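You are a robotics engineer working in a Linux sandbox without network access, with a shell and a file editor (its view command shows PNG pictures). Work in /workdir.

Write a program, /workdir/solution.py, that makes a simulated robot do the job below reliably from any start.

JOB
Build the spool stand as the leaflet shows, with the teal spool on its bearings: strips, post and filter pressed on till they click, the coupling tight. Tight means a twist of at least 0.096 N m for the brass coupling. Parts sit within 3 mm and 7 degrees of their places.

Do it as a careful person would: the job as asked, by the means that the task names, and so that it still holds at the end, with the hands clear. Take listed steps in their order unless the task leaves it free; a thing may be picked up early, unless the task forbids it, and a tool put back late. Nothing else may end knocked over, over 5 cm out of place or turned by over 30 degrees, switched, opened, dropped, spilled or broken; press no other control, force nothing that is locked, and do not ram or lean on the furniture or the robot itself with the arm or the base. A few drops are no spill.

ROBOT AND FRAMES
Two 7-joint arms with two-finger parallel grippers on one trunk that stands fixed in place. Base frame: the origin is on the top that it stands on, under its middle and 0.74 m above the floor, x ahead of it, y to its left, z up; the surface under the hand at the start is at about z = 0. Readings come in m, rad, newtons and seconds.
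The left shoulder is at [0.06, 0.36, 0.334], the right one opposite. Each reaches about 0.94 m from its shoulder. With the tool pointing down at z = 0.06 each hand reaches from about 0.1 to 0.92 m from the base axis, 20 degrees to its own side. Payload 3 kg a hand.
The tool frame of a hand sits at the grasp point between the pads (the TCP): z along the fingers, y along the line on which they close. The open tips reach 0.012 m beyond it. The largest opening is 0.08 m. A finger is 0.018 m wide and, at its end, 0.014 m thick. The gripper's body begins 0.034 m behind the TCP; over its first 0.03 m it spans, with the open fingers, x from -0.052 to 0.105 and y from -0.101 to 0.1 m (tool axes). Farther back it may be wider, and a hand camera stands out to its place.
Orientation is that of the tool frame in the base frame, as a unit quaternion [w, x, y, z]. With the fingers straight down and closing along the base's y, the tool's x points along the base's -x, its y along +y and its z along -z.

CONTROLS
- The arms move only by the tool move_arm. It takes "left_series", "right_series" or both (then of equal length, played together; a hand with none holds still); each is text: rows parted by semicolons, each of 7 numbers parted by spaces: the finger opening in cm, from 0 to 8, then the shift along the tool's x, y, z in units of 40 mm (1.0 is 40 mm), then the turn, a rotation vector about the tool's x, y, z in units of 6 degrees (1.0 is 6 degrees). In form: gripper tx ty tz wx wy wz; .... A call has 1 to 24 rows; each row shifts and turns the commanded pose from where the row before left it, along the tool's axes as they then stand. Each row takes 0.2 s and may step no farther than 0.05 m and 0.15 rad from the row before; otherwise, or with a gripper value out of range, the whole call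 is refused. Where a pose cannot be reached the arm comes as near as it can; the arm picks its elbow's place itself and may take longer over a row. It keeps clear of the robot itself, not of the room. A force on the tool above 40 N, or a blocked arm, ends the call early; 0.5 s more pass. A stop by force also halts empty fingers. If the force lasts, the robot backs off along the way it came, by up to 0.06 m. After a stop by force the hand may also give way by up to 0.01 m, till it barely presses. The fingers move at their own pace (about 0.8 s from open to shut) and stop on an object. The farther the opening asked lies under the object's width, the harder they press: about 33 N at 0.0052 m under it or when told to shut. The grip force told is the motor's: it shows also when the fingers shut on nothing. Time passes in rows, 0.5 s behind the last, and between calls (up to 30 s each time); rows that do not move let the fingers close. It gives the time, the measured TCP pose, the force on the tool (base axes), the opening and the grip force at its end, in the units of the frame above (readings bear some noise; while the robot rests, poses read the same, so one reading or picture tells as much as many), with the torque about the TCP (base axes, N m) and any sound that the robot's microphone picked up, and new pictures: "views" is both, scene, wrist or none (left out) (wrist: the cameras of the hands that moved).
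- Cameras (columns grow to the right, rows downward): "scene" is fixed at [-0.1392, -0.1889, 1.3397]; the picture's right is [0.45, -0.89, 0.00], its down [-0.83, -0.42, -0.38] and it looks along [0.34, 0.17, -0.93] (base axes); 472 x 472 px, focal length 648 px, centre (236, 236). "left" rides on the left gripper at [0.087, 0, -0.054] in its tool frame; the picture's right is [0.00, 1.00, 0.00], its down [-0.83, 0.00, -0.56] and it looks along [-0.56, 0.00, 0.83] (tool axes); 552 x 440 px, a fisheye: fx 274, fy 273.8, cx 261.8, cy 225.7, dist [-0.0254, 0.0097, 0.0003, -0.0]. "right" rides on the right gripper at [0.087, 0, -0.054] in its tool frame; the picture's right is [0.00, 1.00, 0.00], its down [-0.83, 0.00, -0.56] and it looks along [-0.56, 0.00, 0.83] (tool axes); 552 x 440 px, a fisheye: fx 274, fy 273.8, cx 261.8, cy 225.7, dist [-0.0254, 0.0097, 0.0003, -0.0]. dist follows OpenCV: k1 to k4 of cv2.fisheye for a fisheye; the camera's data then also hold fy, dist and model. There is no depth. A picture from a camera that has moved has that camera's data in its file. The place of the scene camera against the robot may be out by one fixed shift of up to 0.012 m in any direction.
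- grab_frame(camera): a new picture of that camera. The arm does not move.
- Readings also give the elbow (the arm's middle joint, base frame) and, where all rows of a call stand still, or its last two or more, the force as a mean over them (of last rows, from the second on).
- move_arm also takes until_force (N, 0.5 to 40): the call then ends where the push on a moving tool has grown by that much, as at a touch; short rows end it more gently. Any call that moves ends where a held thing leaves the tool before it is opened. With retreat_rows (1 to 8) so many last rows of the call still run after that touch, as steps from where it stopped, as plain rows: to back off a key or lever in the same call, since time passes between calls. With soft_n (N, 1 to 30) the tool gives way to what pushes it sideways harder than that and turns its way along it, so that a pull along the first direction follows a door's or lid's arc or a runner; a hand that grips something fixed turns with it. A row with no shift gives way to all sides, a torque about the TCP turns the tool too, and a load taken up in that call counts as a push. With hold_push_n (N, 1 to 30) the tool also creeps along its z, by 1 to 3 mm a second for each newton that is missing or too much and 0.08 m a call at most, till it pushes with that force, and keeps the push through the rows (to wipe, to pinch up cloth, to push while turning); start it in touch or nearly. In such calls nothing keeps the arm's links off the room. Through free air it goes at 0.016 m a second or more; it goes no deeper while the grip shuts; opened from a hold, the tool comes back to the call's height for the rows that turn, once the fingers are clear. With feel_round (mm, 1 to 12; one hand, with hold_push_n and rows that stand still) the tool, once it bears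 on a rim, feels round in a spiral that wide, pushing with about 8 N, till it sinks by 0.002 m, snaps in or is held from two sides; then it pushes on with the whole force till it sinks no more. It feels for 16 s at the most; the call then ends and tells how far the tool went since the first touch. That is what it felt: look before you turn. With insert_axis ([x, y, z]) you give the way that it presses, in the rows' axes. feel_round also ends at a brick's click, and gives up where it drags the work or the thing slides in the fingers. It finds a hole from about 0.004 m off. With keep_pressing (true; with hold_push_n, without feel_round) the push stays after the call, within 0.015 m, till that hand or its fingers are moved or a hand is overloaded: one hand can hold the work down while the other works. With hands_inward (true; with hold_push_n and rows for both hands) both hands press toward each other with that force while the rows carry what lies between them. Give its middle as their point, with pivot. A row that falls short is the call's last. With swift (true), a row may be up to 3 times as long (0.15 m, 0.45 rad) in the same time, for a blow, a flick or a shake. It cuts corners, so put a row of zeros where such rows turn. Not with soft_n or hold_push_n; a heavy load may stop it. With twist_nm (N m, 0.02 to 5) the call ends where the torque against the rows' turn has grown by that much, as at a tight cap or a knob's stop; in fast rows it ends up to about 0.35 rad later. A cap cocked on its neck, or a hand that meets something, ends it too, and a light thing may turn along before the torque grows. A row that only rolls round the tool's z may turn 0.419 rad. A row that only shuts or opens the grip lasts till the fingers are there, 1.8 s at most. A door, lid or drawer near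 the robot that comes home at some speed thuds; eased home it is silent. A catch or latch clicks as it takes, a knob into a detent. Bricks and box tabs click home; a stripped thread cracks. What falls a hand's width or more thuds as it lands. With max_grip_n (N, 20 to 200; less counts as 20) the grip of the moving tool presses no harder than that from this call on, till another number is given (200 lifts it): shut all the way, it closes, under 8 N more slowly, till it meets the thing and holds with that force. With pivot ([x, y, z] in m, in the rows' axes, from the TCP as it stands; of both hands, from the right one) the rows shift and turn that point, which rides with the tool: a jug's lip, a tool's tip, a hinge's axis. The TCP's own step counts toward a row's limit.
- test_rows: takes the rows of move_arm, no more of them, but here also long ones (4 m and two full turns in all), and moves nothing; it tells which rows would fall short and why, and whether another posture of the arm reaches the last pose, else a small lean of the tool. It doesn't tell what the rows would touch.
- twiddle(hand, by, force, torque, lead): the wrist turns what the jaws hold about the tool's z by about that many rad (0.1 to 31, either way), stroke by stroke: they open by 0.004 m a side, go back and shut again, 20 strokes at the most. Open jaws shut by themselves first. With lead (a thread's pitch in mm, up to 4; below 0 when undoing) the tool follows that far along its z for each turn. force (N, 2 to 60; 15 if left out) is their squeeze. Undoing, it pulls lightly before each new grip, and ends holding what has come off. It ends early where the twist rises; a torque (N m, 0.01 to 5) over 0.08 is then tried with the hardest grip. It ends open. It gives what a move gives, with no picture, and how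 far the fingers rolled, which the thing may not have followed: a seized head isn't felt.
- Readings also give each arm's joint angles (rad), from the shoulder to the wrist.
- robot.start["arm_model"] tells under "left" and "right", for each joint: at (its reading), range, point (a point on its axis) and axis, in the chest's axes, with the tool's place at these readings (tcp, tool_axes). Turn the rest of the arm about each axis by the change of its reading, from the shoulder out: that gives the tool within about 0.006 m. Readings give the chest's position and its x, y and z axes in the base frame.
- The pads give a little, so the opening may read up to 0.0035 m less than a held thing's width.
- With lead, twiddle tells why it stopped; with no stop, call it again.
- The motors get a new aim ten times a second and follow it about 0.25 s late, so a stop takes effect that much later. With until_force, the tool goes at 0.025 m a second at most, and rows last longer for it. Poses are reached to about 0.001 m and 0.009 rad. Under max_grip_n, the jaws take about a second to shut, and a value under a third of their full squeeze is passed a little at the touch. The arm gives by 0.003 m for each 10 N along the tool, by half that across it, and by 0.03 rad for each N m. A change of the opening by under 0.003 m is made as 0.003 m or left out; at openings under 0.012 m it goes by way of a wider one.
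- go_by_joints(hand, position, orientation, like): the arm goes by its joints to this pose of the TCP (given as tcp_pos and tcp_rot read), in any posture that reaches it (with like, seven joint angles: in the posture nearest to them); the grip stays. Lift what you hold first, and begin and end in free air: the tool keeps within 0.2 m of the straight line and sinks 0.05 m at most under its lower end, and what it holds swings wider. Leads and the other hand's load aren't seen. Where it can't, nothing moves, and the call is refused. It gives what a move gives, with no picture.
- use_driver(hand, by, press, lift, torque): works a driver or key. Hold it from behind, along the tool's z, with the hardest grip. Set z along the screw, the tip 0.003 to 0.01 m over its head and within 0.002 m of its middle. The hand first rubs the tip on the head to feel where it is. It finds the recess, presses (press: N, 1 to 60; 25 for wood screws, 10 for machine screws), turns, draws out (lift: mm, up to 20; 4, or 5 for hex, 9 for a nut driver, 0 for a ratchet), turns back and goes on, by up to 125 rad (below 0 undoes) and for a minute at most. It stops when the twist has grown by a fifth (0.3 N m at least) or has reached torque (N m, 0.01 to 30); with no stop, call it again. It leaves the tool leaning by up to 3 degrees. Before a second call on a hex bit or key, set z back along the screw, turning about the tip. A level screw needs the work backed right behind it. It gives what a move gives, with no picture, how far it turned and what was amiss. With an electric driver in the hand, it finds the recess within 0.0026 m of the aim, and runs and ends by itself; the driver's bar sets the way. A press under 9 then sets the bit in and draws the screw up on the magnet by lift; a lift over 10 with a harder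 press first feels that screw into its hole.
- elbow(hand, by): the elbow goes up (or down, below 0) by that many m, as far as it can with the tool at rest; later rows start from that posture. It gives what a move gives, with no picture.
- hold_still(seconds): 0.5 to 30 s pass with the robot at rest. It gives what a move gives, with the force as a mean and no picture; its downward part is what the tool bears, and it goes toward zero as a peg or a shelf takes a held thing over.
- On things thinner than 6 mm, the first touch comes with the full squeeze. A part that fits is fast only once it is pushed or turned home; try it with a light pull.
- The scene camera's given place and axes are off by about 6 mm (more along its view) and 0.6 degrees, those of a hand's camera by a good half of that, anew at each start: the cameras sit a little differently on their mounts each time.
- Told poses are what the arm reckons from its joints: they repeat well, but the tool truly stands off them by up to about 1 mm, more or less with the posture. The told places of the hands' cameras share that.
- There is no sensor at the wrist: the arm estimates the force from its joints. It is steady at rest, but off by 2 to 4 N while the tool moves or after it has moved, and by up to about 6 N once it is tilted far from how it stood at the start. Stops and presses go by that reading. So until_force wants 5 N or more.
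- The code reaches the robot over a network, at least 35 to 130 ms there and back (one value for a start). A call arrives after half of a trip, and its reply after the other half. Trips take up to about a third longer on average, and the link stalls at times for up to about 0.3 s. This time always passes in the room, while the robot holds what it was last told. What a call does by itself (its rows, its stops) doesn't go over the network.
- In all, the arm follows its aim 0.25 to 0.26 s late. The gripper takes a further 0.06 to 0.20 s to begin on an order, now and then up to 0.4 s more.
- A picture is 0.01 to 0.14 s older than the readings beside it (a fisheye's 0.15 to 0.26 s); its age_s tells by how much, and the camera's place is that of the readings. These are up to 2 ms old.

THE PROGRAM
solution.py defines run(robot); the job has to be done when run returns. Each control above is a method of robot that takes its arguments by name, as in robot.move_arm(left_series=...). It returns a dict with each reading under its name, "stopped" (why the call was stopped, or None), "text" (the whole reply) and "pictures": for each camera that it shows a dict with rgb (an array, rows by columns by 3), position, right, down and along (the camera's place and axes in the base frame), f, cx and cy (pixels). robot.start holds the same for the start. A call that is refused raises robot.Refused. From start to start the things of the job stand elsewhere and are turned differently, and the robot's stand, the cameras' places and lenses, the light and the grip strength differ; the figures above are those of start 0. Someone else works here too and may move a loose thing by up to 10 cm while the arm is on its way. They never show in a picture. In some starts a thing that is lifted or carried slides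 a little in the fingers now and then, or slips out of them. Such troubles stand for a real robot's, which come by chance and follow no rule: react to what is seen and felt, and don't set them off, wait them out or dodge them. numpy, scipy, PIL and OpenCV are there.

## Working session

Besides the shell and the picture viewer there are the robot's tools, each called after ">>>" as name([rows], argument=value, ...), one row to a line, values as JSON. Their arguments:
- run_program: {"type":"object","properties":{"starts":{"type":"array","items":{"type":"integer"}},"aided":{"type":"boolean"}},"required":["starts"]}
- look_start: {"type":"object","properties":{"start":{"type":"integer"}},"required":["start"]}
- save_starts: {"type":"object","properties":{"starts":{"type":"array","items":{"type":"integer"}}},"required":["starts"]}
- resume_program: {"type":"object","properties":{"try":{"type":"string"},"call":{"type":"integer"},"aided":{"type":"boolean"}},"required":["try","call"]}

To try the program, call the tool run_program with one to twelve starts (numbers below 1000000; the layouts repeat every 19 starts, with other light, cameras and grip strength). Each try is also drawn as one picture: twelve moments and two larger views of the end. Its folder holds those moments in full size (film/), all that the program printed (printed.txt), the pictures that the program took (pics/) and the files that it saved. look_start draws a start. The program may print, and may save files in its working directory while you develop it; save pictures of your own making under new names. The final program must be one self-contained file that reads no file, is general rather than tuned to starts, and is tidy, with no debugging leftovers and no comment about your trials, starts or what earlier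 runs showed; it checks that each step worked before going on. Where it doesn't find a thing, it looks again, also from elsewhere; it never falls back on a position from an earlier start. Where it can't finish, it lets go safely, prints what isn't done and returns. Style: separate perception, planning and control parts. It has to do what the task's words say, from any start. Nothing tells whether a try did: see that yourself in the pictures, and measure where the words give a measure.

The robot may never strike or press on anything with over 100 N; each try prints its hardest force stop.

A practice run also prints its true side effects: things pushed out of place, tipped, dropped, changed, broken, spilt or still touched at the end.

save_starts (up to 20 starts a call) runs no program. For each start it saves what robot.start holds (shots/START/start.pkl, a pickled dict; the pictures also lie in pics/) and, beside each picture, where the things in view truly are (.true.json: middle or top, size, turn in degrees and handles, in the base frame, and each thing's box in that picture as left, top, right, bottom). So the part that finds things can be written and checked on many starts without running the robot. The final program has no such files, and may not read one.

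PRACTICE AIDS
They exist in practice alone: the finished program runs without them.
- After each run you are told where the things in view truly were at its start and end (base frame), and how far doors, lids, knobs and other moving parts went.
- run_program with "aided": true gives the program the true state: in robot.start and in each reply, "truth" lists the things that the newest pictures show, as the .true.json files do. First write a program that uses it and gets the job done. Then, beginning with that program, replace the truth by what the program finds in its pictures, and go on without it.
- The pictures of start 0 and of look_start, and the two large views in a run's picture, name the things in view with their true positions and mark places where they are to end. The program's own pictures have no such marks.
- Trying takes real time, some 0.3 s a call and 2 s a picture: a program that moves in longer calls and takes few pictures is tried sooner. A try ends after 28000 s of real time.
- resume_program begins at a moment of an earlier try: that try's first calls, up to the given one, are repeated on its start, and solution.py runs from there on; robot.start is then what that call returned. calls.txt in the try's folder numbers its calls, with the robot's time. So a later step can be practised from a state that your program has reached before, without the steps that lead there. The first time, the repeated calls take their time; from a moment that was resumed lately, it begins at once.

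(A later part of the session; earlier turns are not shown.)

View /tmp/e1.png

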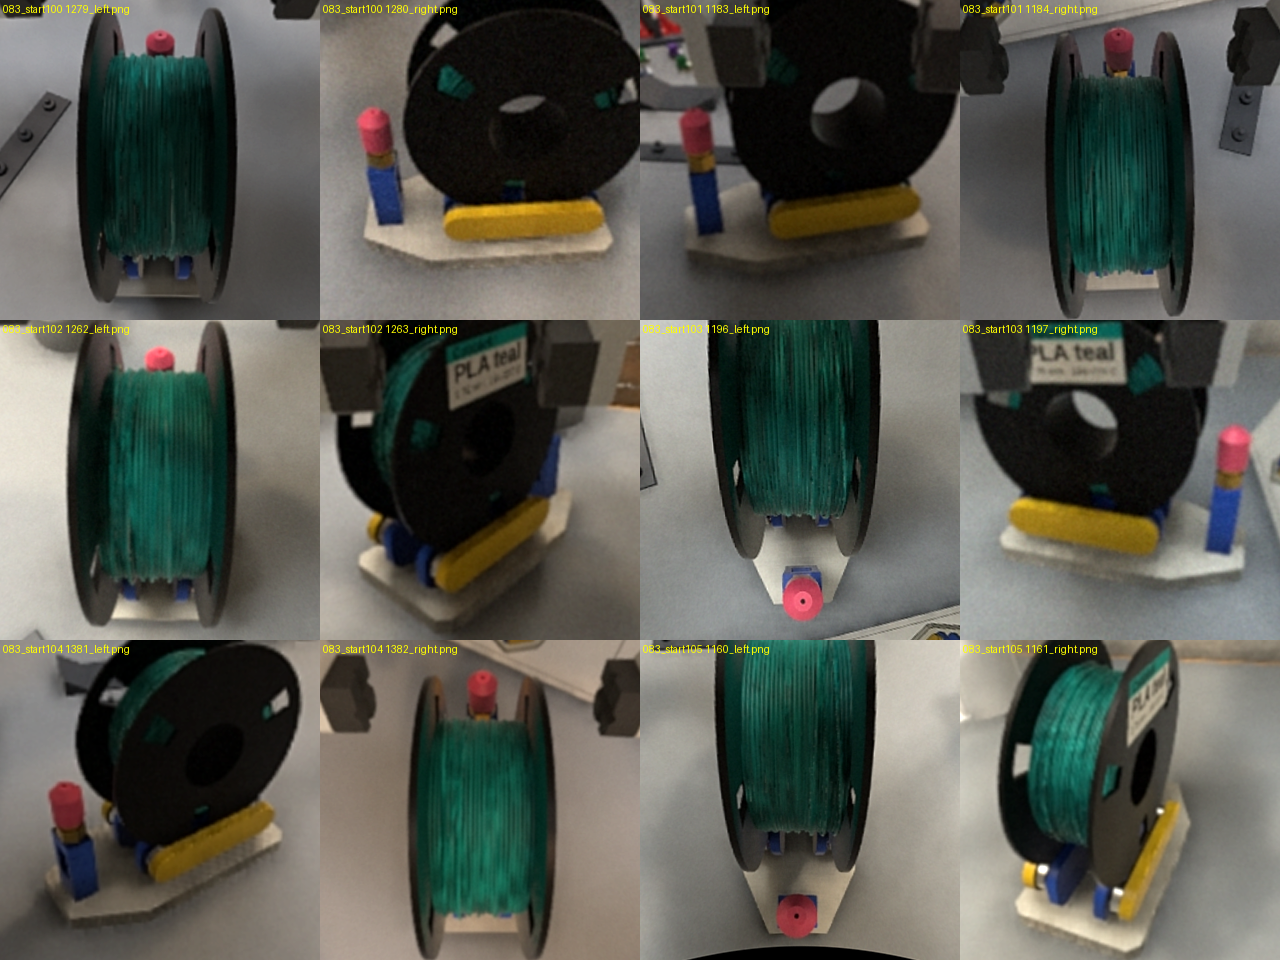

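View /tmp/e2.png

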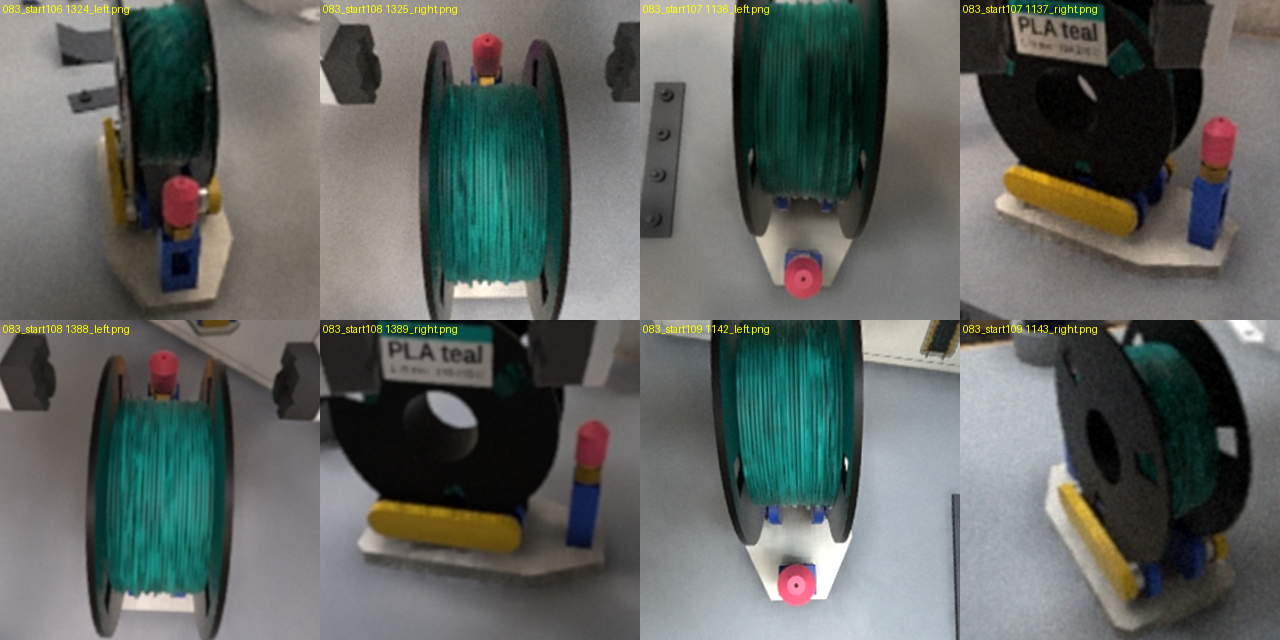

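>>> run_program(starts=[110,111,112,113,114,115,116,117,118])

```text
start 110: the program ran to its end; ended at 1767 s after 1268 calls; force stops 0; side effects: none; picture: runs/084_start110/film.png
truly, at the start (base frame, m): white stand base middle [0.246, 0.004, 0.007], turned 96.0 degrees; blue side frame middle [0.435, -0.091, 0.012], turned -44.0 degrees; blue side frame middle [0.308, 0.157, 0.012], turned -87.0 degrees; ball bearing middle [0.189, -0.129, 0.015], turned -73.0 degrees; ball bearing middle [0.229, -0.117, 0.015], turned -73.0 degrees; ball bearing middle [0.27, -0.105, 0.015], turned -73.0 degrees; ball bearing middle [0.31, -0.093, 0.015], turned -73.0 degrees; teal filament spool middle [0.333, -0.261, 0.084], turned -10.0 degrees; yellow cover strip middle [0.381, 0.131, 0.005], turned -88.0 degrees; yellow cover strip middle [0.467, 0.1, 0.005], turned -76.0 degrees; blue guide post middle [0.238, 0.302, 0.01], turned -96.0 degrees; brass coupling middle [0.461, 0.241, 0.009], turned 46.0 degrees; pink dust filter middle [0.23, 0.144, 0.011], turned 8.0 degrees; leaflet middle [0.62, -0.055, 0.133], turned -91.0 degrees; blue radio module middle [0.425, -0.395, 0.007], turned -90.0 degrees; green motor driver middle [0.415, -0.45, 0.011], turned -90.0 degrees
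truly, at the end (base frame, m): white stand base middle [0.247, 0.006, 0.007], turned 96.0 degrees; blue side frame middle [0.269, 0.034, 0.027], turned -174.0 degrees; blue side frame middle [0.275, -0.017, 0.027], turned 6.0 degrees; ball bearing middle [0.23, -0.025, 0.037], turned 4.0 degrees; teal filament spool middle [0.272, 0.008, 0.116], turned -173.0 degrees; yellow cover strip middle [0.276, -0.028, 0.037], turned -174.0 degrees; blue guide post middle [0.171, -0.003, 0.042], turned 96.0 degrees; pink dust filter middle [0.171, -0.003, 0.101], turned 27.0 degrees; leaflet middle [0.62, -0.055, 0.133], turned -91.0 degrees
Trouble: the right hand is shut and empty.
Trouble: the left hand is shut and empty.
The stand is built.

start 111: the program ran to its end; ended at 1364 s after 1045 calls; force stops 0; side effects: none; picture: runs/084_start111/film.png
truly, at the start (base frame, m): white stand base middle [0.352, -0.026, 0.007], turned 84.0 degrees; blue side frame middle [0.378, 0.378, 0.012], turned -152.0 degrees; blue side frame middle [0.188, 0.149, 0.012], turned -72.0 degrees; ball bearing middle [0.337, -0.188, 0.015], turned -60.0 degrees; ball bearing middle [0.374, -0.168, 0.015], turned -60.0 degrees; ball bearing middle [0.41, -0.147, 0.015], turned -60.0 degrees; ball bearing middle [0.447, -0.126, 0.015], turned -60.0 degrees; teal filament spool middle [0.338, -0.278, 0.084], turned -9.0 degrees; yellow cover strip middle [0.428, 0.141, 0.005], turned -102.0 degrees; yellow cover strip middle [0.483, 0.15, 0.005], turned -90.0 degrees; blue guide post middle [0.297, 0.158, 0.01], turned -113.0 degrees; brass coupling middle [0.462, 0.294, 0.009], turned 77.0 degrees; pink dust filter middle [0.511, 0.327, 0.011], turned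 -37.0 degrees; leaflet middle [0.615, -0.025, 0.133], turned -92.0 degrees; grey bearing holder middle [0.392, -0.157, 0.008], turned -60.0 degrees; grey spool chock middle [0.338, -0.278, 0.011], turned -99.0 degrees
truly, at the end (base frame, m): white stand base middle [0.354, -0.023, 0.007], turned 83.0 degrees; blue side frame middle [0.376, -0.051, 0.027], turned -7.0 degrees; blue side frame middle [0.383, -0.001, 0.027], turned 173.0 degrees; ball bearing middle [0.338, 0.008, 0.037], turned 171.0 degrees; teal filament spool middle [0.38, -0.026, 0.116], turned 173.0 degrees; yellow cover strip middle [0.384, 0.01, 0.037], turned -7.0 degrees; yellow cover strip middle [0.375, -0.063, 0.037], turned 173.0 degrees; blue guide post middle [0.278, -0.013, 0.042], turned -97.0 degrees; brass coupling middle [0.278, -0.013, 0.083], turned -67.0 degrees; pink dust filter middle [0.278, -0.013, 0.101], turned -9.0 degrees; leaflet middle [0.634, -0.62, 0.133], turned -90.0 degrees; leaflet middle [0.615, -0.025, 0.133], turned -92.0 degrees; orange fan bridge middle [0.475, -0.62, 0.008], turned -90.0 degrees; grey bearing holder middle [0.392, -0.157, 0.008], turned -60.0 degrees; green motor driver middle [0.415, -0.45, 0.011], turned -90.0 degrees
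The stand is built.

start 112: the program ran to its end; ended at 2243 s after 1549 calls; force stops 0; side effects: none; picture: runs/084_start112/film.png
truly, at the start (base frame, m): white stand base middle [0.336, 0.353, 0.007], turned 102.0 degrees; blue side frame middle [0.217, 0.5, 0.012], turned 6.0 degrees; blue side frame middle [0.352, 0.504, 0.012], turned -86.0 degrees; ball bearing middle [0.227, 0.216, 0.015], turned -92.0 degrees; ball bearing middle [0.269, 0.214, 0.015], turned -92.0 degrees; ball bearing middle [0.311, 0.213, 0.015], turned -92.0 degrees; ball bearing middle [0.353, 0.212, 0.015], turned -92.0 degrees; teal filament spool middle [0.386, 0.11, 0.084], turned -15.0 degrees; yellow cover strip middle [0.421, 0.514, 0.005], turned -93.0 degrees; yellow cover strip middle [0.477, 0.521, 0.005], turned -85.0 degrees; blue guide post middle [0.529, 0.686, 0.01], turned -166.0 degrees; brass coupling middle [0.176, 0.301, 0.009], turned -136.0 degrees; pink dust filter middle [0.17, 0.702, 0.011], turned -75.0 degrees; blue radio module middle [0.425, 0.005, 0.007], turned -90.0 degrees; green motor driver middle [0.415, -0.05, 0.011], turned -90.0 degrees; grey spool chock middle [0.386, 0.11, 0.011], turned -105.0 degrees
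truly, at the end (base frame, m): white stand base middle [0.34, 0.347, 0.007], turned 113.0 degrees; blue side frame middle [0.374, 0.334, 0.027], turned 23.0 degrees; blue side frame middle [0.354, 0.38, 0.027], turned -157.0 degrees; teal filament spool middle [0.364, 0.357, 0.116], turned -157.0 degrees; yellow cover strip middle [0.35, 0.391, 0.037], turned -157.0 degrees; yellow cover strip middle [0.378, 0.323, 0.037], turned 23.0 degrees; blue guide post middle [0.27, 0.317, 0.042], turned -67.0 degrees; brass coupling middle [0.27, 0.317, 0.083], turned -37.0 degrees; pink dust filter middle [0.27, 0.317, 0.101], turned -158.0 degrees; leaflet middle [0.634, -0.22, 0.133], turned -90.0 degrees
Trouble: the left arm ended 1 mm short: stopped in row 6 (left hand): the force on the tool changed by as much as was asked; the commanded pose now lies on the row's line, as far along as the tool got.
Trouble: the left arm ended 27 mm short: None.
Trouble: the right arm ended 6 mm short: None.
Trouble: the right arm ended 6 mm short: None.
The stand is built.

start 113: the program ran to its end; ended at 1484 s after 1068 calls; force stops 0; side effects: none; picture: runs/084_start113/film.png
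truly, at the start (base frame, m): white stand base middle [0.37, -0.053, 0.007], turned -92.0 degrees; blue side frame middle [0.182, 0.065, 0.012], turned 106.0 degrees; blue side frame middle [0.359, 0.179, 0.012], turned 83.0 degrees; ball bearing middle [0.368, -0.167, 0.015], turned -85.0 degrees; ball bearing middle [0.41, -0.163, 0.015], turned -85.0 degrees; ball bearing middle [0.452, -0.159, 0.015], turned -85.0 degrees; ball bearing middle [0.494, -0.155, 0.015], turned -85.0 degrees; teal filament spool middle [0.432, -0.3, 0.084], turned 12.0 degrees; yellow cover strip middle [0.436, 0.198, 0.005], turned -91.0 degrees; yellow cover strip middle [0.484, 0.119, 0.005], turned -87.0 degrees; blue guide post middle [0.351, 0.3, 0.01], turned -11.0 degrees; brass coupling middle [0.491, 0.304, 0.009], turned 77.0 degrees; pink dust filter middle [0.327, 0.053, 0.011], turned -67.0 degrees; grey spool chock middle [0.432, -0.3, 0.011], turned -78.0 degrees; leaflet middle [0.628, 0.018, 0.133], turned -89.0 degrees; blue radio module middle [0.425, -0.395, 0.007], turned -90.0 degrees
truly, at the end (base frame, m): white stand base middle [0.369, -0.049, 0.007], turned -91.0 degrees; blue side frame middle [0.344, -0.023, 0.027], turned 179.0 degrees; blue side frame middle [0.343, -0.074, 0.027], turned -1.0 degrees; teal filament spool middle [0.343, -0.047, 0.116], turned -1.0 degrees; yellow cover strip middle [0.343, -0.085, 0.037], turned -1.0 degrees; yellow cover strip middle [0.344, -0.012, 0.037], turned -1.0 degrees; blue guide post middle [0.445, -0.05, 0.042], turned 90.0 degrees; brass coupling middle [0.445, -0.05, 0.083], turned 126.0 degrees; pink dust filter middle [0.445, -0.05, 0.101], turned -60.0 degrees; green motor driver middle [0.415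, -0.45, 0.011], turned -90.0 degrees; purple motor driver middle [0.365, -0.45, 0.011], turned -90.0 degrees; green motor driver middle [0.365, -0.395, 0.011], turned -90.0 degrees; blue radio module middle [0.425, -0.395, 0.007], turned -90.0 degrees; green motor driver middle [0.315, -0.45, 0.011], turned -90.0 degrees; purple motor driver middle [0.315, -0.395, 0.011], turned -90.0 degrees; grey spool chock middle [0.432, -0.3, 0.011], turned -78.0 degrees
The stand is built.

start 114: the program ran to its end; ended at 831 s after 638 calls; force stops 0; side effects: none; picture: runs/084_start114/film.png
truly, at the start (base frame, m): white stand base middle [0.216, 0.11, 0.007], turned -178.0 degrees; blue side frame middle [0.482, 0.282, 0.012], turned 23.0 degrees; blue side frame middle [0.389, -0.002, 0.012], turned -16.0 degrees; ball bearing middle [0.319, -0.193, 0.015], turned -96.0 degrees; ball bearing middle [0.36, -0.197, 0.015], turned -96.0 degrees; ball bearing middle [0.402, -0.201, 0.015], turned -96.0 degrees; ball bearing middle [0.444, -0.206, 0.015], turned -96.0 degrees; teal filament spool middle [0.448, -0.287, 0.084], turned -10.0 degrees; yellow cover strip middle [0.425, 0.133, 0.005], turned -100.0 degrees; yellow cover strip middle [0.483, 0.15, 0.005], turned -90.0 degrees; blue guide post middle [0.332, 0.191, 0.01], turned -45.0 degrees; brass coupling middle [0.311, 0.121, 0.009], turned -113.0 degrees; pink dust filter middle [0.118, 0.177, 0.011], turned -51.0 degrees; grey spool chock middle [0.448, -0.287, 0.011], turned -100.0 degrees; leaflet middle [0.618, 0.005, 0.133], turned -92.0 degrees; blue radio module middle [0.425, -0.395, 0.007], turned -90.0 degrees
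truly, at the end (base frame, m): white stand base middle [0.281, -0.04, 0.007], turned -163.0 degrees; blue side frame middle [0.297, -0.008, 0.027], turned 107.0 degrees; blue side frame middle [0.249, -0.023, 0.027], turned -73.0 degrees; ball bearing middle [0.287, 0.036, 0.037], turned 106.0 degrees; ball bearing middle [0.233, 0.019, 0.037], turned -72.0 degrees; ball bearing middle [0.259, -0.067, 0.037], turned -75.0 degrees; ball bearing middle [0.444, -0.206, 0.015], turned -96.0 degrees; teal filament spool middle [0.448, -0.287, 0.084], turned -10.0 degrees; yellow cover strip middle [0.425, 0.133, 0.005], turned -100.0 degrees; yellow cover strip middle [0.483, 0.15, 0.005], turned -90.0 degrees; blue guide post middle [0.332, 0.191, 0.01], turned -45.0 degrees; brass coupling middle [0.311, 0.121, 0.009], turned -113.0 degrees; pink dust filter middle [0.118, 0.177, 0.011], turned -51.0 degrees; leaflet middle [0.618, 0.005, 0.133], turned -92.0 degrees; grey spool chock middle [0.448, -0.287, 0.011], turned -100.0 degrees; grey bearing holder middle [0.381, -0.199, 0.008], turned -96.0 degrees
Trouble: the right arm ended 8 mm short: None.
Trouble: no hand can get at the bearing.
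Trouble: no hand can get at the bearing.
Trouble: no hand can get at the bearing.
Trouble: no hand can get at the bearing.
Trouble: no hand can get at the bearing.
Trouble: no hand can get at the bearing.
Trouble: no hand can get at the bearing.
Trouble: no hand can get at the bearing.
Trouble: no hand can get at the bearing.
Trouble: no hand can get at the bearing.
Giving up: there have been too many troubles. Not done: bearing, strip, strip, post, coupling, filter, spool

start 115: the program ran to its end; ended at 1995 s after 1472 calls; force stops 0; side effects: none; picture: runs/084_start115/film.png
truly, at the start (base frame, m): white stand base middle [0.353, -0.06, 0.007], turned -106.0 degrees; blue side frame middle [0.169, 0.188, 0.012], turned 32.0 degrees; blue side frame middle [0.284, 0.354, 0.012], turned 26.0 degrees; ball bearing middle [0.194, -0.174, 0.015], turned -91.0 degrees; ball bearing middle [0.236, -0.175, 0.015], turned -91.0 degrees; ball bearing middle [0.278, -0.176, 0.015], turned -91.0 degrees; ball bearing middle [0.32, -0.177, 0.015], turned -91.0 degrees; teal filament spool middle [0.375, -0.27, 0.084], turned -13.0 degrees; yellow cover strip middle [0.422, 0.095, 0.005], turned -94.0 degrees; yellow cover strip middle [0.505, 0.147, 0.005], turned -93.0 degrees; blue guide post middle [0.522, 0.307, 0.01], turned -159.0 degrees; brass coupling middle [0.189, 0.099, 0.009], turned -80.0 degrees; pink dust filter middle [0.341, 0.202, 0.011], turned 107.0 degrees; blue radio module middle [0.425, -0.395, 0.007], turned -90.0 degrees; grey spool chock middle [0.375, -0.27, 0.011], turned -103.0 degrees; green motor driver middle [0.415, -0.45, 0.011], turned -90.0 degrees
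truly, at the end (base frame, m): white stand base middle [0.314, 0.078, 0.007], turned -160.0 degrees; blue side frame middle [0.282, 0.094, 0.027], turned -70.0 degrees; blue side frame middle [0.329, 0.112, 0.027], turned 110.0 degrees; ball bearing middle [0.294, 0.05, 0.037], turned 110.0 degrees; teal filament spool middle [0.305, 0.102, 0.116], turned -69.0 degrees; yellow cover strip middle [0.34, 0.116, 0.037], turned -70.0 degrees; yellow cover strip middle [0.271, 0.09, 0.037], turned -70.0 degrees; blue guide post middle [0.341, 0.007, 0.042], turned 20.0 degrees; brass coupling middle [0.341, 0.007, 0.083], turned -69.0 degrees; pink dust filter middle [0.341, 0.007, 0.101], turned -22.0 degrees; leaflet middle [0.634, -0.02, 0.133], turned -90.0 degrees; grey spool chock middle [0.375, -0.27, 0.011], turned -103.0 degrees; grey bearing holder middle [0.257, -0.175, 0.008], turned -91.0 degrees; green motor driver middle [0.365, -0.395, 0.011], turned -90.0 degrees; blue radio module middle [0.425, -0.395, 0.007], turned -90.0 degrees; purple motor driver middle [0.315, -0.395, 0.011], turned -90.0 degrees
Trouble: the right hand is shut and empty.
Trouble: there is no way to the strip's place.
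Trouble: the left hand is shut and empty.
Trouble: the post is not where it should be.
Trouble: the right hand is shut and empty.
The stand is built.

start 116: the program ran to its end; ended at 1427 s after 1064 calls; force stops 0; side effects: none; picture: runs/084_start116/film.png
truly, at the start (base frame, m): white stand base middle [0.37, 0.009, 0.007], turned -80.0 degrees; blue side frame middle [0.125, -0.066, 0.012], turned 127.0 degrees; blue side frame middle [0.276, 0.196, 0.012], turned -114.0 degrees; ball bearing middle [0.343, -0.169, 0.015], turned -102.0 degrees; ball bearing middle [0.384, -0.178, 0.015], turned -102.0 degrees; ball bearing middle [0.425, -0.186, 0.015], turned -102.0 degrees; ball bearing middle [0.466, -0.195, 0.015], turned -102.0 degrees; teal filament spool middle [0.296, -0.273, 0.084], turned -3.0 degrees; yellow cover strip middle [0.371, 0.167, 0.005], turned -90.0 degrees; yellow cover strip middle [0.448, 0.175, 0.005], turned -85.0 degrees; blue guide post middle [0.586, 0.248, 0.01], turned 137.0 degrees; brass coupling middle [0.178, 0.113, 0.009], turned -134.0 degrees; pink dust filter middle [0.407, 0.319, 0.011], turned -2.0 degrees; leaflet middle [0.623, -0.024, 0.133], turned -91.0 degrees; grey bearing holder middle [0.404, -0.182, 0.008], turned -102.0 degrees; blue radio module middle [0.425, -0.395, 0.007], turned -90.0 degrees
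truly, at the end (base frame, m): white stand base middle [0.372, 0.007, 0.007], turned -75.0 degrees; blue side frame middle [0.353, -0.024, 0.027], turned 15.0 degrees; blue side frame middle [0.34, 0.024, 0.027], turned -165.0 degrees; ball bearing middle [0.383, 0.039, 0.037], turned -165.0 degrees; ball bearing middle [0.296, 0.016, 0.037], turned -163.0 degrees; teal filament spool middle [0.348, -0.002, 0.116], turned 15.0 degrees; yellow cover strip middle [0.338, 0.035, 0.037], turned 15.0 degrees; yellow cover strip middle [0.356, -0.035, 0.037], turned 15.0 degrees; blue guide post middle [0.445, 0.026, 0.042], turned 105.0 degrees; brass coupling middle [0.445, 0.026, 0.083], turned -39.0 degrees; pink dust filter middle [0.445, 0.026, 0.101], turned 106.0 degrees; leaflet middle [0.623, -0.024, 0.133], turned -91.0 degrees; leaflet middle [0.634, -0.62, 0.133], turned -90.0 degrees; grey bearing holder middle [0.404, -0.182, 0.008], turned -102.0 degrees; blue radio module middle [0.425, -0.395, 0.007], turned -90.0 degrees; green motor driver middle [0.415, -0.45, 0.011], turned -90.0 degrees
The stand is built.

start 117: the program ran to its end; ended at 1554 s after 1159 calls; force stops 0; side effects: none; picture: runs/084_start117/film.png
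truly, at the start (base frame, m): white stand base middle [0.329, -0.006, 0.007], turned 87.0 degrees; blue side frame middle [0.478, 0.306, 0.012], turned 112.0 degrees; blue side frame middle [0.364, 0.135, 0.012], turned -92.0 degrees; ball bearing middle [0.174, -0.125, 0.015], turned -103.0 degrees; ball bearing middle [0.215, -0.134, 0.015], turned -103.0 degrees; ball bearing middle [0.256, -0.144, 0.015], turned -103.0 degrees; ball bearing middle [0.297, -0.153, 0.015], turned -103.0 degrees; teal filament spool middle [0.353, -0.26, 0.084], turned -12.0 degrees; yellow cover strip middle [0.428, 0.134, 0.005], turned -93.0 degrees; yellow cover strip middle [0.477, 0.153, 0.005], turned -91.0 degrees; blue guide post middle [0.267, 0.341, 0.01], turned 96.0 degrees; brass coupling middle [0.238, 0.271, 0.009], turned -83.0 degrees; pink dust filter middle [0.29, 0.191, 0.011], turned -32.0 degrees; leaflet middle [0.617, -0.002, 0.133], turned -91.0 degrees; grey spool chock middle [0.353, -0.26, 0.011], turned -102.0 degrees; blue radio module middle [0.425, -0.395, 0.007], turned -90.0 degrees
truly, at the end (base frame, m): white stand base middle [0.327, -0.007, 0.007], turned 87.0 degrees; blue side frame middle [0.354, 0.016, 0.027], turned 177.0 degrees; blue side frame middle [0.351, -0.034, 0.027], turned -3.0 degrees; ball bearing middle [0.399, 0.017, 0.037], turned 174.0 degrees; teal filament spool middle [0.353, -0.009, 0.116], turned 176.0 degrees; yellow cover strip middle [0.355, 0.028, 0.037], turned -3.0 degrees; yellow cover strip middle [0.35, -0.045, 0.037], turned 177.0 degrees; blue guide post middle [0.251, -0.003, 0.042], turned 87.0 degrees; pink dust filter middle [0.251, -0.003, 0.101], turned 42.0 degrees; green motor driver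 middle [0.415, -0.45, 0.011], turned -90.0 degrees; leaflet middle [0.634, -0.62, 0.133], turned -90.0 degrees; purple motor driver middle [0.365, -0.45, 0.011], turned -90.0 degrees; blue radio module middle [0.425, -0.395, 0.007], turned -90.0 degrees; green motor driver middle [0.365, -0.395, 0.011], turned -90.0 degrees; green motor driver middle [0.315, -0.45, 0.011], turned -90.0 degrees; purple motor driver middle [0.315, -0.395, 0.011], turned -90.0 degrees
The stand is built.

start 118: the program ran to its end; ended at 1662 s after 1205 calls; force stops 0; side effects: none; picture: runs/084_start118/film.png
truly, at the start (base frame, m): white stand base middle [0.402, -0.024, 0.007], turned -47.0 degrees; blue side frame middle [0.184, -0.017, 0.012], turned -142.0 degrees; blue side frame middle [0.474, 0.269, 0.012], turned 7.0 degrees; ball bearing middle [0.235, -0.171, 0.015], turned -90.0 degrees; ball bearing middle [0.277, -0.171, 0.015], turned -90.0 degrees; ball bearing middle [0.319, -0.171, 0.015], turned -90.0 degrees; ball bearing middle [0.361, -0.171, 0.015], turned -90.0 degrees; teal filament spool middle [0.433, -0.259, 0.084], turned 16.0 degrees; yellow cover strip middle [0.404, 0.16, 0.005], turned -82.0 degrees; yellow cover strip middle [0.466, 0.157, 0.005], turned -90.0 degrees; blue guide post middle [0.308, 0.226, 0.01], turned -23.0 degrees; brass coupling middle [0.3, 0.369, 0.009], turned 173.0 degrees; pink dust filter middle [0.195, 0.112, 0.011], turned -5.0 degrees; leaflet middle [0.634, -0.02, 0.133], turned -90.0 degrees; blue radio module middle [0.425, -0.395, 0.007], turned -90.0 degrees; grey spool chock middle [0.433, -0.259, 0.011], turned -74.0 degrees
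truly, at the end (base frame, m): white stand base middle [0.344, 0.008, 0.007], turned -49.0 degrees; blue side frame middle [0.308, 0.01, 0.027], turned -139.0 degrees; blue side frame middle [0.341, -0.028, 0.027], turned 41.0 degrees; ball bearing middle [0.309, -0.06, 0.037], turned -132.0 degrees; ball bearing middle [0.34, 0.042, 0.037], turned 43.0 degrees; ball bearing middle [0.271, -0.017, 0.037], turned -142.0 degrees; ball bearing middle [0.377, -0.001, 0.037], turned -141.0 degrees; teal filament spool middle [0.324, -0.009, 0.116], turned 41.0 degrees; yellow cover strip middle [0.349, -0.037, 0.037], turned 41.0 degrees; yellow cover strip middle [0.3, 0.018, 0.037], turned -139.0 degrees; blue guide post middle [0.402, 0.057, 0.042], turned 131.0 degrees; brass coupling middle [0.402, 0.057, 0.083], turned 161.0 degrees; pink dust filter middle [0.402, 0.057, 0.101], turned 140.0 degrees; leaflet middle [0.634, -0.02, 0.133], turned -90.0 degrees; grey spool chock middle [0.433, -0.258, 0.011], turned -74.0 degrees; grey bearing holder middle [0.298, -0.171, 0.008], turned -90.0 degrees
Trouble: the right hand is shut and empty.
Trouble: the arms find no free way.
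The stand is built.
```

```bash
cd /workdir; cat dev/harness.py; cat dev/src/45_grasps.py | sed -n 1,125p; awk '{print $1,$2,$4}' runs/084_start114/calls.txt | sed -n '440,540p' | awk '{printf "%s:%s ", $1, $3}'; ls runs | grep "start\(0\|19\|38\|57\|76\|95\)$"
```

```text
# ---- dev harness ----
import pickle, time, os, traceback
np.set_printoptions(precision=3, suppress=True, linewidth=170)
_log = None
CALLS = [0]; TROUBLES = [0]; MAX_TROUBLES = 12
def log(*a):
    global _log
    if _log is None: _log = open('log.txt', 'w')
    print(f"[{CALLS[0]}]", *a, file=_log, flush=True)
exec(open('/workdir/dev/dbg.py').read())
_call = Link.call
def _logged(self, name, **kw):
    try:
        r = _call(self, name, **kw)
    except Trouble as t:
        log('REFUSED', name, t, {k: np.round(v, 3) if isinstance(v, list) else v for k, v in kw.items()}, [np.round(self.readings[s + '_joint angles'], 2) for s in SIDES]); raise
    CALLS[0] += 1
    if name not in ('grab_frame', 'hold_still'):
        sd = kw.get('hand') or ('left' if 'left_series' in kw else 'right')
        extra = [l for l in r['text'].split('\n') if l and not l.startswith(('left_', 'right_', 'clock', 'chest', 'truth', 'head', 'stopped')) and 'joints allow' not in l]
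        opts = {k: v for k, v in kw.items() if k not in ('left_series', 'right_series', 'position', 'orientation', 'like', 'hand')}
        miss = np.abs(np.array(r[sd + '_joint angles']) - kw['like']).max() if 'like' in kw else 0
        log(f"  t={r['clock']:.1f}", name[:4], sd[0], np.round(np.array(r[sd + '_tcp_pos']) / MM, 1), 'F', np.round(r[sd + '_wrist_force'], 1), f"w{r[sd + '_gripper_width'] / MM:.1f} g{r[sd + '_grasp_force']:.0f}", opts or '', f"miss{miss:.2f}" if miss > 0.1 else '', r['stopped'] or '', *extra)
    return r
Link.call = _logged
_look = Crew.look
def _looked(self, *sides, **kw):
    V = _look(self, *sides, **kw)
    for v in V:
        v.tag = f"{CALLS[0]:04d}_{v.side}"
    return V
Crew.look = _looked
_View = View.__init__
def _vinit(self, picture, *a):
    _View(self, picture, *a); self.picture = picture
View.__init__ = _vinit
def dump_views(name, V, crew):
    pickle.dump(dict(S=[dict(pic=v.picture, side=v.side, tools={s: t.prior for s, t in v.tools.items()}, openings=v.openings) for v in V], state=state_of(crew)), open(name + '.pkl', 'wb'))
def save_im(name, im): cv2.imwrite(name + '.png', np.ascontiguousarray(im[..., ::-1]))
def state_of(crew):
    c = crew.cell
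    return dict(le=c.left_edge, fe=c.far_edge, fx=(c.fixtures.poses, c.fixtures.halves), calls=CALLS[0], fitted={k: c.parts.index(p) for k, p in c.fitted.items()}, stands2=[(c.parts.index(p) if p in c.parts else None, b.poses, b.halves) for p, b in c.stands.items()], leans=[p.spread is LEANING for p in c.parts], hints=c.hints, workplace=c.workplace, done=c.done, troubles=crew.troubles, ways={s: a.way_out for s, a in crew.arms.items()},
                origins=[p.origin and (p.origin[0].side, all_grasps(p).index(p.origin[0].grasp), p.origin[1]) for p in c.parts],
                priors=[p.place.prior for p in c.parts], grasps=[p.grasp and all_grasps(p).index(p.grasp) for p in c.parts], rng=pickle.dumps(crew.rng),
                parts=[(p.kind.name, c.parts.index(p.carrier) if isinstance(p.carrier, Body) else p.carrier, p.place.pose, p.place.spread) for p in c.parts],
                lenses={s: (l.pose, l.spread) for s, l in crew.lenses.items()}, arms={s: (a.aim, a.grip) for s, a in crew.arms.items()},
                readings={k: v for k, v in crew.link.readings.items() if k not in ('pictures', 'truth')})
def checkpoint(crew, name):
    pickle.dump(state_of(crew), open(f'ck_{name}.pkl', 'wb')); log('CHECKPOINT', name)
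def restored(robot, path):
    d = pickle.load(open(path, 'rb'))
    robot_start = dict(d['readings']); robot_start.update(robot.start)
    class R:
        start = robot_start
        def __getattr__(self, k): return getattr(robot, k)
    crew = Crew(R()); restore_state(crew, d); CALLS[0] = d['calls']
    for s, (aim, grip) in d['arms'].items(): crew.arms[s].aim, crew.arms[s].grip = aim, grip
    return crew
def guarded(body):
    def run(robot):
        box = {}
        try:
            body(robot, box)
        except Exception as e:
            log(traceback.format_exc()); print('failed:', e)
            if 'crew' in box: checkpoint(box['crew'], 'fail')
    return run
_fit = fit
SAVE_FITS = [True]
def fit(views, bodies, others=(), reaches=(9, 5, 2.5, 2)):
    edges = _fit(views, bodies, others, reaches)
    import inspect
    who = [f.function for f in inspect.stack()[1:4]]
    if SAVE_FITS[0] and not {'find', 'find_leaflet', 'candidates', 'has_gone', 'follow_base', 'find_on_seat'} & set(who) and 0 < len(views) <= 4 and 'revise' not in who and all(hasattr(v, 'tag') for v in views):
        os.makedirs('fits', exist_ok=True)
        for v in views:
            try: save_im('fits/' + v.tag, draw(v, edges, 560))
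            except Exception as e: log('draw', e)
        pickle.dump(dict(S=[dict(pic=v.picture, side=v.side, tools={s: t.prior for s, t in v.tools.items()}, openings=v.openings) for v in views], state=state_of(CREW[0]), truth=CREW[0].link.readings.get('truth')), open('fits/' + views[-1].tag + '.pkl', 'wb'))
        log('   fit', *[f"{getattr(b, 'name', '?')[:2]} {agreement(edges, b):.2f} n{sum(len(e.index) for e in edges if e.body is b)} {np.round(b.place.offset() / np.repeat([MM, DEG], 3), 1) if b.name != 'bearing' or b.carrier in SIDES or len(bodies) == 1 else ''}" for b in bodies if hasattr(b, 'name')], *[s[0] + str(np.round(t.offset()[:3] / MM, 1)) for s, t in views[-1].tools.items() if t.spread.max() > 1e-6 and len(views) > 1])
    return edges
CREW = [None]
_Crew = Crew.__init__
def _cinit(self, robot):
    _Crew(self, robot); CREW[0] = self
Crew.__init__ = _cinit

NAMES = dict(base='stand base', frame='side frame', bearing='ball bearing', strip='cover strip', post='guide post', coupling='brass coupling', filter='dust filter', spool='teal')
_sight = Crew.sight
def _sighted(self, sides, parts, trusted):
    V = _sight(self, sides, parts, trusted); T = self.link.readings.get('truth'); out = []
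    for p in parts if T else ():
        m = p.middle(V[0].tools); c = [np.array(t['centre']) for t in T if NAMES[p.name] in t['name']]
        if c: out.append(f"{p.name}{np.round((m - min(c, key=lambda x: np.linalg.norm(x - m))) / MM, 1)}")
    if out: log('   err', *out)
    return V
Crew.sight = _sighted
def traced(name):
    f = globals()[name]
    def g(*a, **k):
        log('>>', name, *[getattr(x, 'step', None) or getattr(x, 'name', None) or (x if isinstance(x, (tuple, str)) else '') or (f"{x.side} tilt{x.grasp.tilt} c{x.cost:.1f}" if isinstance(x, Pick) else f"tilt{x.tilt} {np.round(x.pose[:3, 3] / MM)}" if isinstance(x, Grasp) else '') for x in a[1:]])
        if name == 'back_off' and TROUBLES[0] >= MAX_TROUBLES and len(CREW[0].cell.done) < 12: raise SystemError('early stop')
        if name in ('do_step', 'place_base', 'back_off'): checkpoint(CREW[0], f'{CALLS[0]:04d}')
        try: return f(*a, **k)
        except Trouble as t:
            if not getattr(t, 'told', 0): t.told = 1; TROUBLES[0] += 1; log('TROUBLE', t, '@', '<'.join(f'{x.name}:{x.lineno}' for x in traceback.extract_tb(t.__traceback__)[::-1] if x.name not in ('g', '_logged', '_sighted')))
            raise
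    globals()[name] = g
for _n in 'do_step place_base back_off review nudge rake_out pick_up lay slide hand_over put_back take_stock look_at'.split(): traced(_n)
_revise = revise
def revise(cell, views, place):
    if views: dump_views('rev_' + views[-1].tag, views, CREW[0])
    b = cell.base.pose(); _revise(cell, views, place); log('   revise base', pp(inverse(b) @ cell.base.pose()))
_bring = Job.bring
def _brought(self):
    checkpoint(self.crew, f'{CALLS[0]:04d}'); log('>> bring', self.seat.step, self.arm.side, f'tilt{self.fitting.hold.tilt} c{self.fitting.cost:.1f}'); _bring(self)
Job.bring = _brought
_lose = Cell.lose
def _lost(self, part, near): log('LOSE', part.name, np.round(near, 3)); _lose(self, part, near)
Cell.lose = _lost
_enter = Cell.enter
def _entered(self, kind, pose, leans=False): log("enter", kind.name, "mid", np.round(apply(pose, kind.shape.middle), 3), "up", np.round(pose[2, :3], 2), "LEANS" * int(leans)); return _enter(self, kind, pose, leans)
Cell.enter = _entered
_run = run
def run(robot):
    import glob
    global Crew, take_stock
    t0 = time.time()
    if robot.start['clock'] > 0:
        me = os.getcwd().rsplit('_start', 1)[1]
        for f in sorted(glob.glob(f'/workdir/runs/*_start{me}/ck_[0-9]*.pkl'), reverse=True):
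            r = pickle.load(open(f, 'rb'))['readings']
            if -0.3 < robot.start['clock'] - r['clock'] < 31 and max(np.abs(np.subtract(r[s + '_tcp_pos'], robot.start[s + '_tcp_pos'])).max() for s in SIDES) < 2e-3: break
        else: return print('no checkpoint', robot.start['clock'])
        crew = restored(robot, f); log('from', f); crew.was_troubled = crew.troubles and 'back_off' in open(os.path.dirname(f) + '/log.txt').read().split('CHECKPOINT ' + f[-8:-4])[0][-200:]
        Crew = lambda robot: crew
        def take_stock(crew):
            if crew.was_troubled or any(a.way_out for a in crew.arms.values()): persist(crew, recover)
    try: _run(robot)
    except Exception as e:
        log(traceback.format_exc()); print('crashed:', repr(e))
    checkpoint(CREW[0], f'{CALLS[0]:04d}'); log('END', len(CREW[0].cell.done), f'{time.time() - t0:.0f}s'); print('done', len(CREW[0].cell.done), 'calls', CALLS[0])
# ======================================================================================
# Planning: grasps and seats
# ======================================================================================

X, Y, Z = np.eye(3)


class Grasp:
    """Where the tool is in a part's own frame, how wide the part is there, and how far the fingers open for it."""

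    def __init__(self, tip, approach, camera, width, tilt=0.0, spare=8.0):
        """tip: the deepest point of the finger tips, in mm. A tilt above zero, in degrees, raises the camera."""
        raised = 9 * MM * abs(np.sin(tilt * DEG))
        square = from_axes(np.cross(approach, camera), approach, np.multiply(tip, MM))
        self.pose = square @ shift(z=-raised) @ turn(y=tilt * DEG) @ shift(z=-TIP)
        self.width, self.opening, self.tilt, self.camera = width * MM, min(width + spare, 80) * MM, tilt, camera
        self.settled = self                             # the grasp that it becomes as the fingers shut
        self.risk = max(abs(tilt) - 24, 0) / 20         # a cost for how little of the pads it uses

    def hand(self, opening):
        return (PALM + WRIST + finger_boxes(opening)).moved(self.pose)


def either_way(tip, approach, camera, width, skew=0, tilts=(0, 20, -20, -28, 40), spare=8):
    """The grasp with the camera on either side, at several tilts, and turned about the approach by up to skew degrees."""
    grasps = []
    for s, tilt in itertools.product((1, -1), tilts):
        square = Grasp(tip, approach, s * camera, width, tilt, spare)
        grasps.append(square)
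        for angle in [sign * angle * DEG for sign in (1, -1) for angle in range(12, skew + 1, 12)]:
            across = (width + 20 * abs(np.sin(angle))) / np.cos(angle)
            grasps.append(Grasp(tip, approach, apply(turn(*approach * angle), s * camera), width, tilt, across - width + spare))
            grasps[-1].settled, grasps[-1].risk = square, square.risk + 3 * abs(angle) * (1 + 3 * square.risk)
    return grasps


def spins(count):
    return [turn(z=2 * np.pi * k / count) for k in range(count)]


class Handling:
    """The grasps of a kind of part, and the turns that leave it the same.

    A hold is one with which it can be fitted, and a pick one from which the other hand can take it with a hold.
    A spare grasp only serves to lift it to another place, and a slide to move it there on the table.
    """

    def __init__(self, symmetries, holds, picks=(), spares=(), slides=()):
        self.symmetries, self.holds = symmetries, holds
        self.picks, self.spares, self.slides = list(picks), list(spares), list(slides)


def room_between(pick, hold, tool=None, slack=0.0):
    """The room between the bodies of two hands on one part; none if their fingers meet. tool: where the pick truly is."""
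    giver = pick.hand(pick.opening).moved(np.eye(4) if tool is None else tool @ inverse(pick.pose))
    gaps = giver.gaps(hold.hand(hold.opening))
    room = min(gaps[:-4].min(), gaps[:, :-4].min())
    return room if gaps.min() + slack > 1.5 * MM and room + slack > 6 * MM else 0


STROKE = np.pi / 3      # by how much the coupling is turned at a time
STRIP_PITCH = 6.5       # by how many degrees a strip is held up at one end while its other end goes on

HANDLING = {
    "base": Handling([UPRIGHT], [], slides=either_way((0, 91.2, 6.5), -Z, X, 9.6, tilts=(0, 12, -12), spare=6)
                     + [grasp for y in (15, 48, -75) for grasp in either_way((0, y, BASE_TOP), -Z, Y, 0, tilts=(0, -20), spare=56)]),
    "frame": Handling([UPRIGHT], [Grasp((0, 1, 4), -Y, s * X, 8, tilt, 7) for s in (1, -1) for tilt in (0, 15, -15)],
                      [Grasp((0, -9.5, 9.5), -Z, -Y, 28, tilt) for tilt in (-10, -20, -30)]
                      + either_way((0, -38, 5.3), -ON_PINS[2, :3], ON_PINS[1, :3], 60, tilts=(0, -15, -28, 20))
                      + either_way((0, -21, 4), Y, X, 8, tilts=(0, 20)),
                      either_way((0, -9.5, 9.5), -Z, Y, 28, 12, (0, 20, -20)) + either_way((0, -10.75, 1.2), -Z, X, 48.5, 12)),
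    "bearing": Handling([spin @ face for face in (UPRIGHT, UPSIDE_DOWN) for spin in spins(12)],
                        [Grasp((0, -10, -4.8), -Y, -Z, 22, tilt, 6) for tilt in (-20, -30)],
                        [Grasp((0, 0, -2.7), -Z, s * X, 22, tilt, 6) for s in (1, -1) for tilt in (0, -12, -24)],
                        either_way((0, 0, -2.7), -Z, X, 22, tilts=(20, 35))),
    "strip": Handling(spins(2), [Grasp((end * 42, 6.5, 4.5), -Y, s * end * X, 9, -s * (lean + STRIP_PITCH), 7)
                                 for end in (1, -1) for s in (1, -1) for lean in (0, 12, 24)],
                      [Grasp((s * x, 0, 4.5 - 3.3 * up), -up * Z, s * X, 28, tilt)
                       for s in (1, -1) for x in (0, 30) for tilt in (0, -15, -28) for up in (1, -1)],
                      [grasp for x in (0, 30) for up in (1, -1)
                       for grasp in either_way((x, 0, 4.5 - 3.3 * up), -up * Z, X, 28, tilts=(0, 20, 35))],
                      [Grasp((0, 0, 4.5 + 4.5 * up), -up * Z, Y, 0, tilt, 50) for tilt in (0, -15, 15) for up in (1, -1)]),
    "post": Handling(spins(2), [Grasp((0, 0, 52), -Z, s * X, 20, tilt) for s in (1, -1) for tilt in (0, 15)],
                     [Grasp(24 * Z - 7 * up, -up, -Z, width, tilt) for tilt in (0, -15, -28) for up, width in ((Y, 26), (X, 20))],
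                     [grasp for z in (20, 56) for up, width in ((Y, 26), (X, 20))
                      for grasp in either_way(z * Z - 7 * up, -up, Z, width, 36)]),
    "coupling": Handling(spins(6), [Grasp((0, 0, 6.5), -Z, X, 18)],
                         [Grasp((0, -7, -4), -Y, -Z, 20.8, tilt) for tilt in (-10, -20)] + [Grasp((0, 0, 4.5), Z, X, 18, 20)],
                         either_way((0, -7, 7), -Y, Z, 20.8, 24) + either_way((0, -7, 11.5), -Y, X, 23, 12)),
    "filter": Handling(spins(12), [Grasp((0, 0, 12), -Z, X, 22)],
                       [Grasp((0, -8, 0), -Y, -Z, 22, tilt) for tilt in (-10, -20)] + [Grasp((0, 0, 10), Z, X, 22, 30)],
                       either_way((0, -8, 11), -Y, Z, 22, 24) + either_way((0, -8, 14), -Y, X, 28, 12)),
    "spool": Handling([UPRIGHT], [Grasp((0, 46, 0), -Y, s * X, 56, tilt, 16) for s in (1, -1) for tilt in (0, 20)]),
}


def strip_end(hold):
    """The end of the strip at which a hold is."""
    return np.sign(hold.pose[0, 3])


def pinches(end):
    """Grasps, in a frame's axes, that take frame and strip together over the pin at that end."""
    grasps = []
    for s, lean in itertools.product((1, -1), (20, 30, 42, 52)):
        grasps.append(Grasp((0, 0, 0), -Y, s * end * X, 27, -s * lean, 14))
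        grasps[-1].pose = shift(end * 43 * MM, 2 * MM, 15 * MM) @ pose_of(grasps[-1].pose[:3, :3]) @ shift(z=-3 * MM)
    return grasps


def over_strip(hold, height, out):
    """The tool, in a frame's axes, over the end of the strip that was held; height of its tips and place across in mm."""
    end = strip_end(hold)
    tilt = np.sign(hold.tilt) * max(abs(hold.tilt), 12)
    return Grasp((end * 38, height, out), -Y, hold.camera, 27, tilt).pose


class Seat:
    """Where a part belongs on its carrier, and the way there: offsets in the carrier's axes, in mm, the farthest first."""

    def __init__(self, step, carrier, pose, *way):
        self.step, self.name, self.carrier, self.pose, self.way = step, step[0], carrier, pose, np.array(way) * MM

    def at(self, offset=(0, 0, 0)):
        """The part's pose in the base frame when it stands off its place by that much."""
440:go_by_joints 441:go_by_joints 442:move_arm 443:go_by_joints 444:go_by_joints 445:move_arm 446:move_arm 447:hold_still 448:grab_frame 449:grab_frame 450:move_arm 451:hold_still 452:grab_frame 453:grab_frame 454:move_arm 455:move_arm 456:move_arm 457:move_arm 458:move_arm 459:hold_still 460:grab_frame 461:grab_frame 462:go_by_joints 463:go_by_joints 464:go_by_joints 465:go_by_joints 466:move_arm 467:go_by_joints 468:go_by_joints 469:move_arm 470:hold_still 471:grab_frame 472:grab_frame 473:move_arm 474:hold_still 475:grab_frame 476:grab_frame 477:move_arm 478:hold_still 479:grab_frame 480:grab_frame 481:move_arm 482:move_arm 483:move_arm 484:move_arm 485:move_arm 486:move_arm 487:hold_still 488:grab_frame 489:grab_frame 490:move_arm 491:hold_still 492:grab_frame 493:grab_frame 494:move_arm 495:move_arm 496:move_arm 497:hold_still 498:grab_frame 499:grab_frame 500:move_arm 501:go_by_joints 502:move_arm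 503:hold_still 504:grab_frame 505:go_by_joints 506:go_by_joints 507:move_arm 508:hold_still 509:grab_frame 510:go_by_joints 511:go_by_joints 512:move_arm 513:hold_still 514:grab_frame 515:move_arm 516:go_by_joints 517:move_arm 518:hold_still 519:grab_frame 520:go_by_joints 521:move_arm 522:hold_still 523:grab_frame 524:go_by_joints 525:move_arm 526:hold_still 527:grab_frame 528:go_by_joints 529:move_arm 530:hold_still 531:grab_frame 532:go_by_joints 533:move_arm 534:hold_still 535:grab_frame 536:go_by_joints 537:move_arm 538:hold_still 539:grab_frame 540:go_by_joints 008_start0
063_start0
064_start0
077_start19
078_start38
079_start0
```

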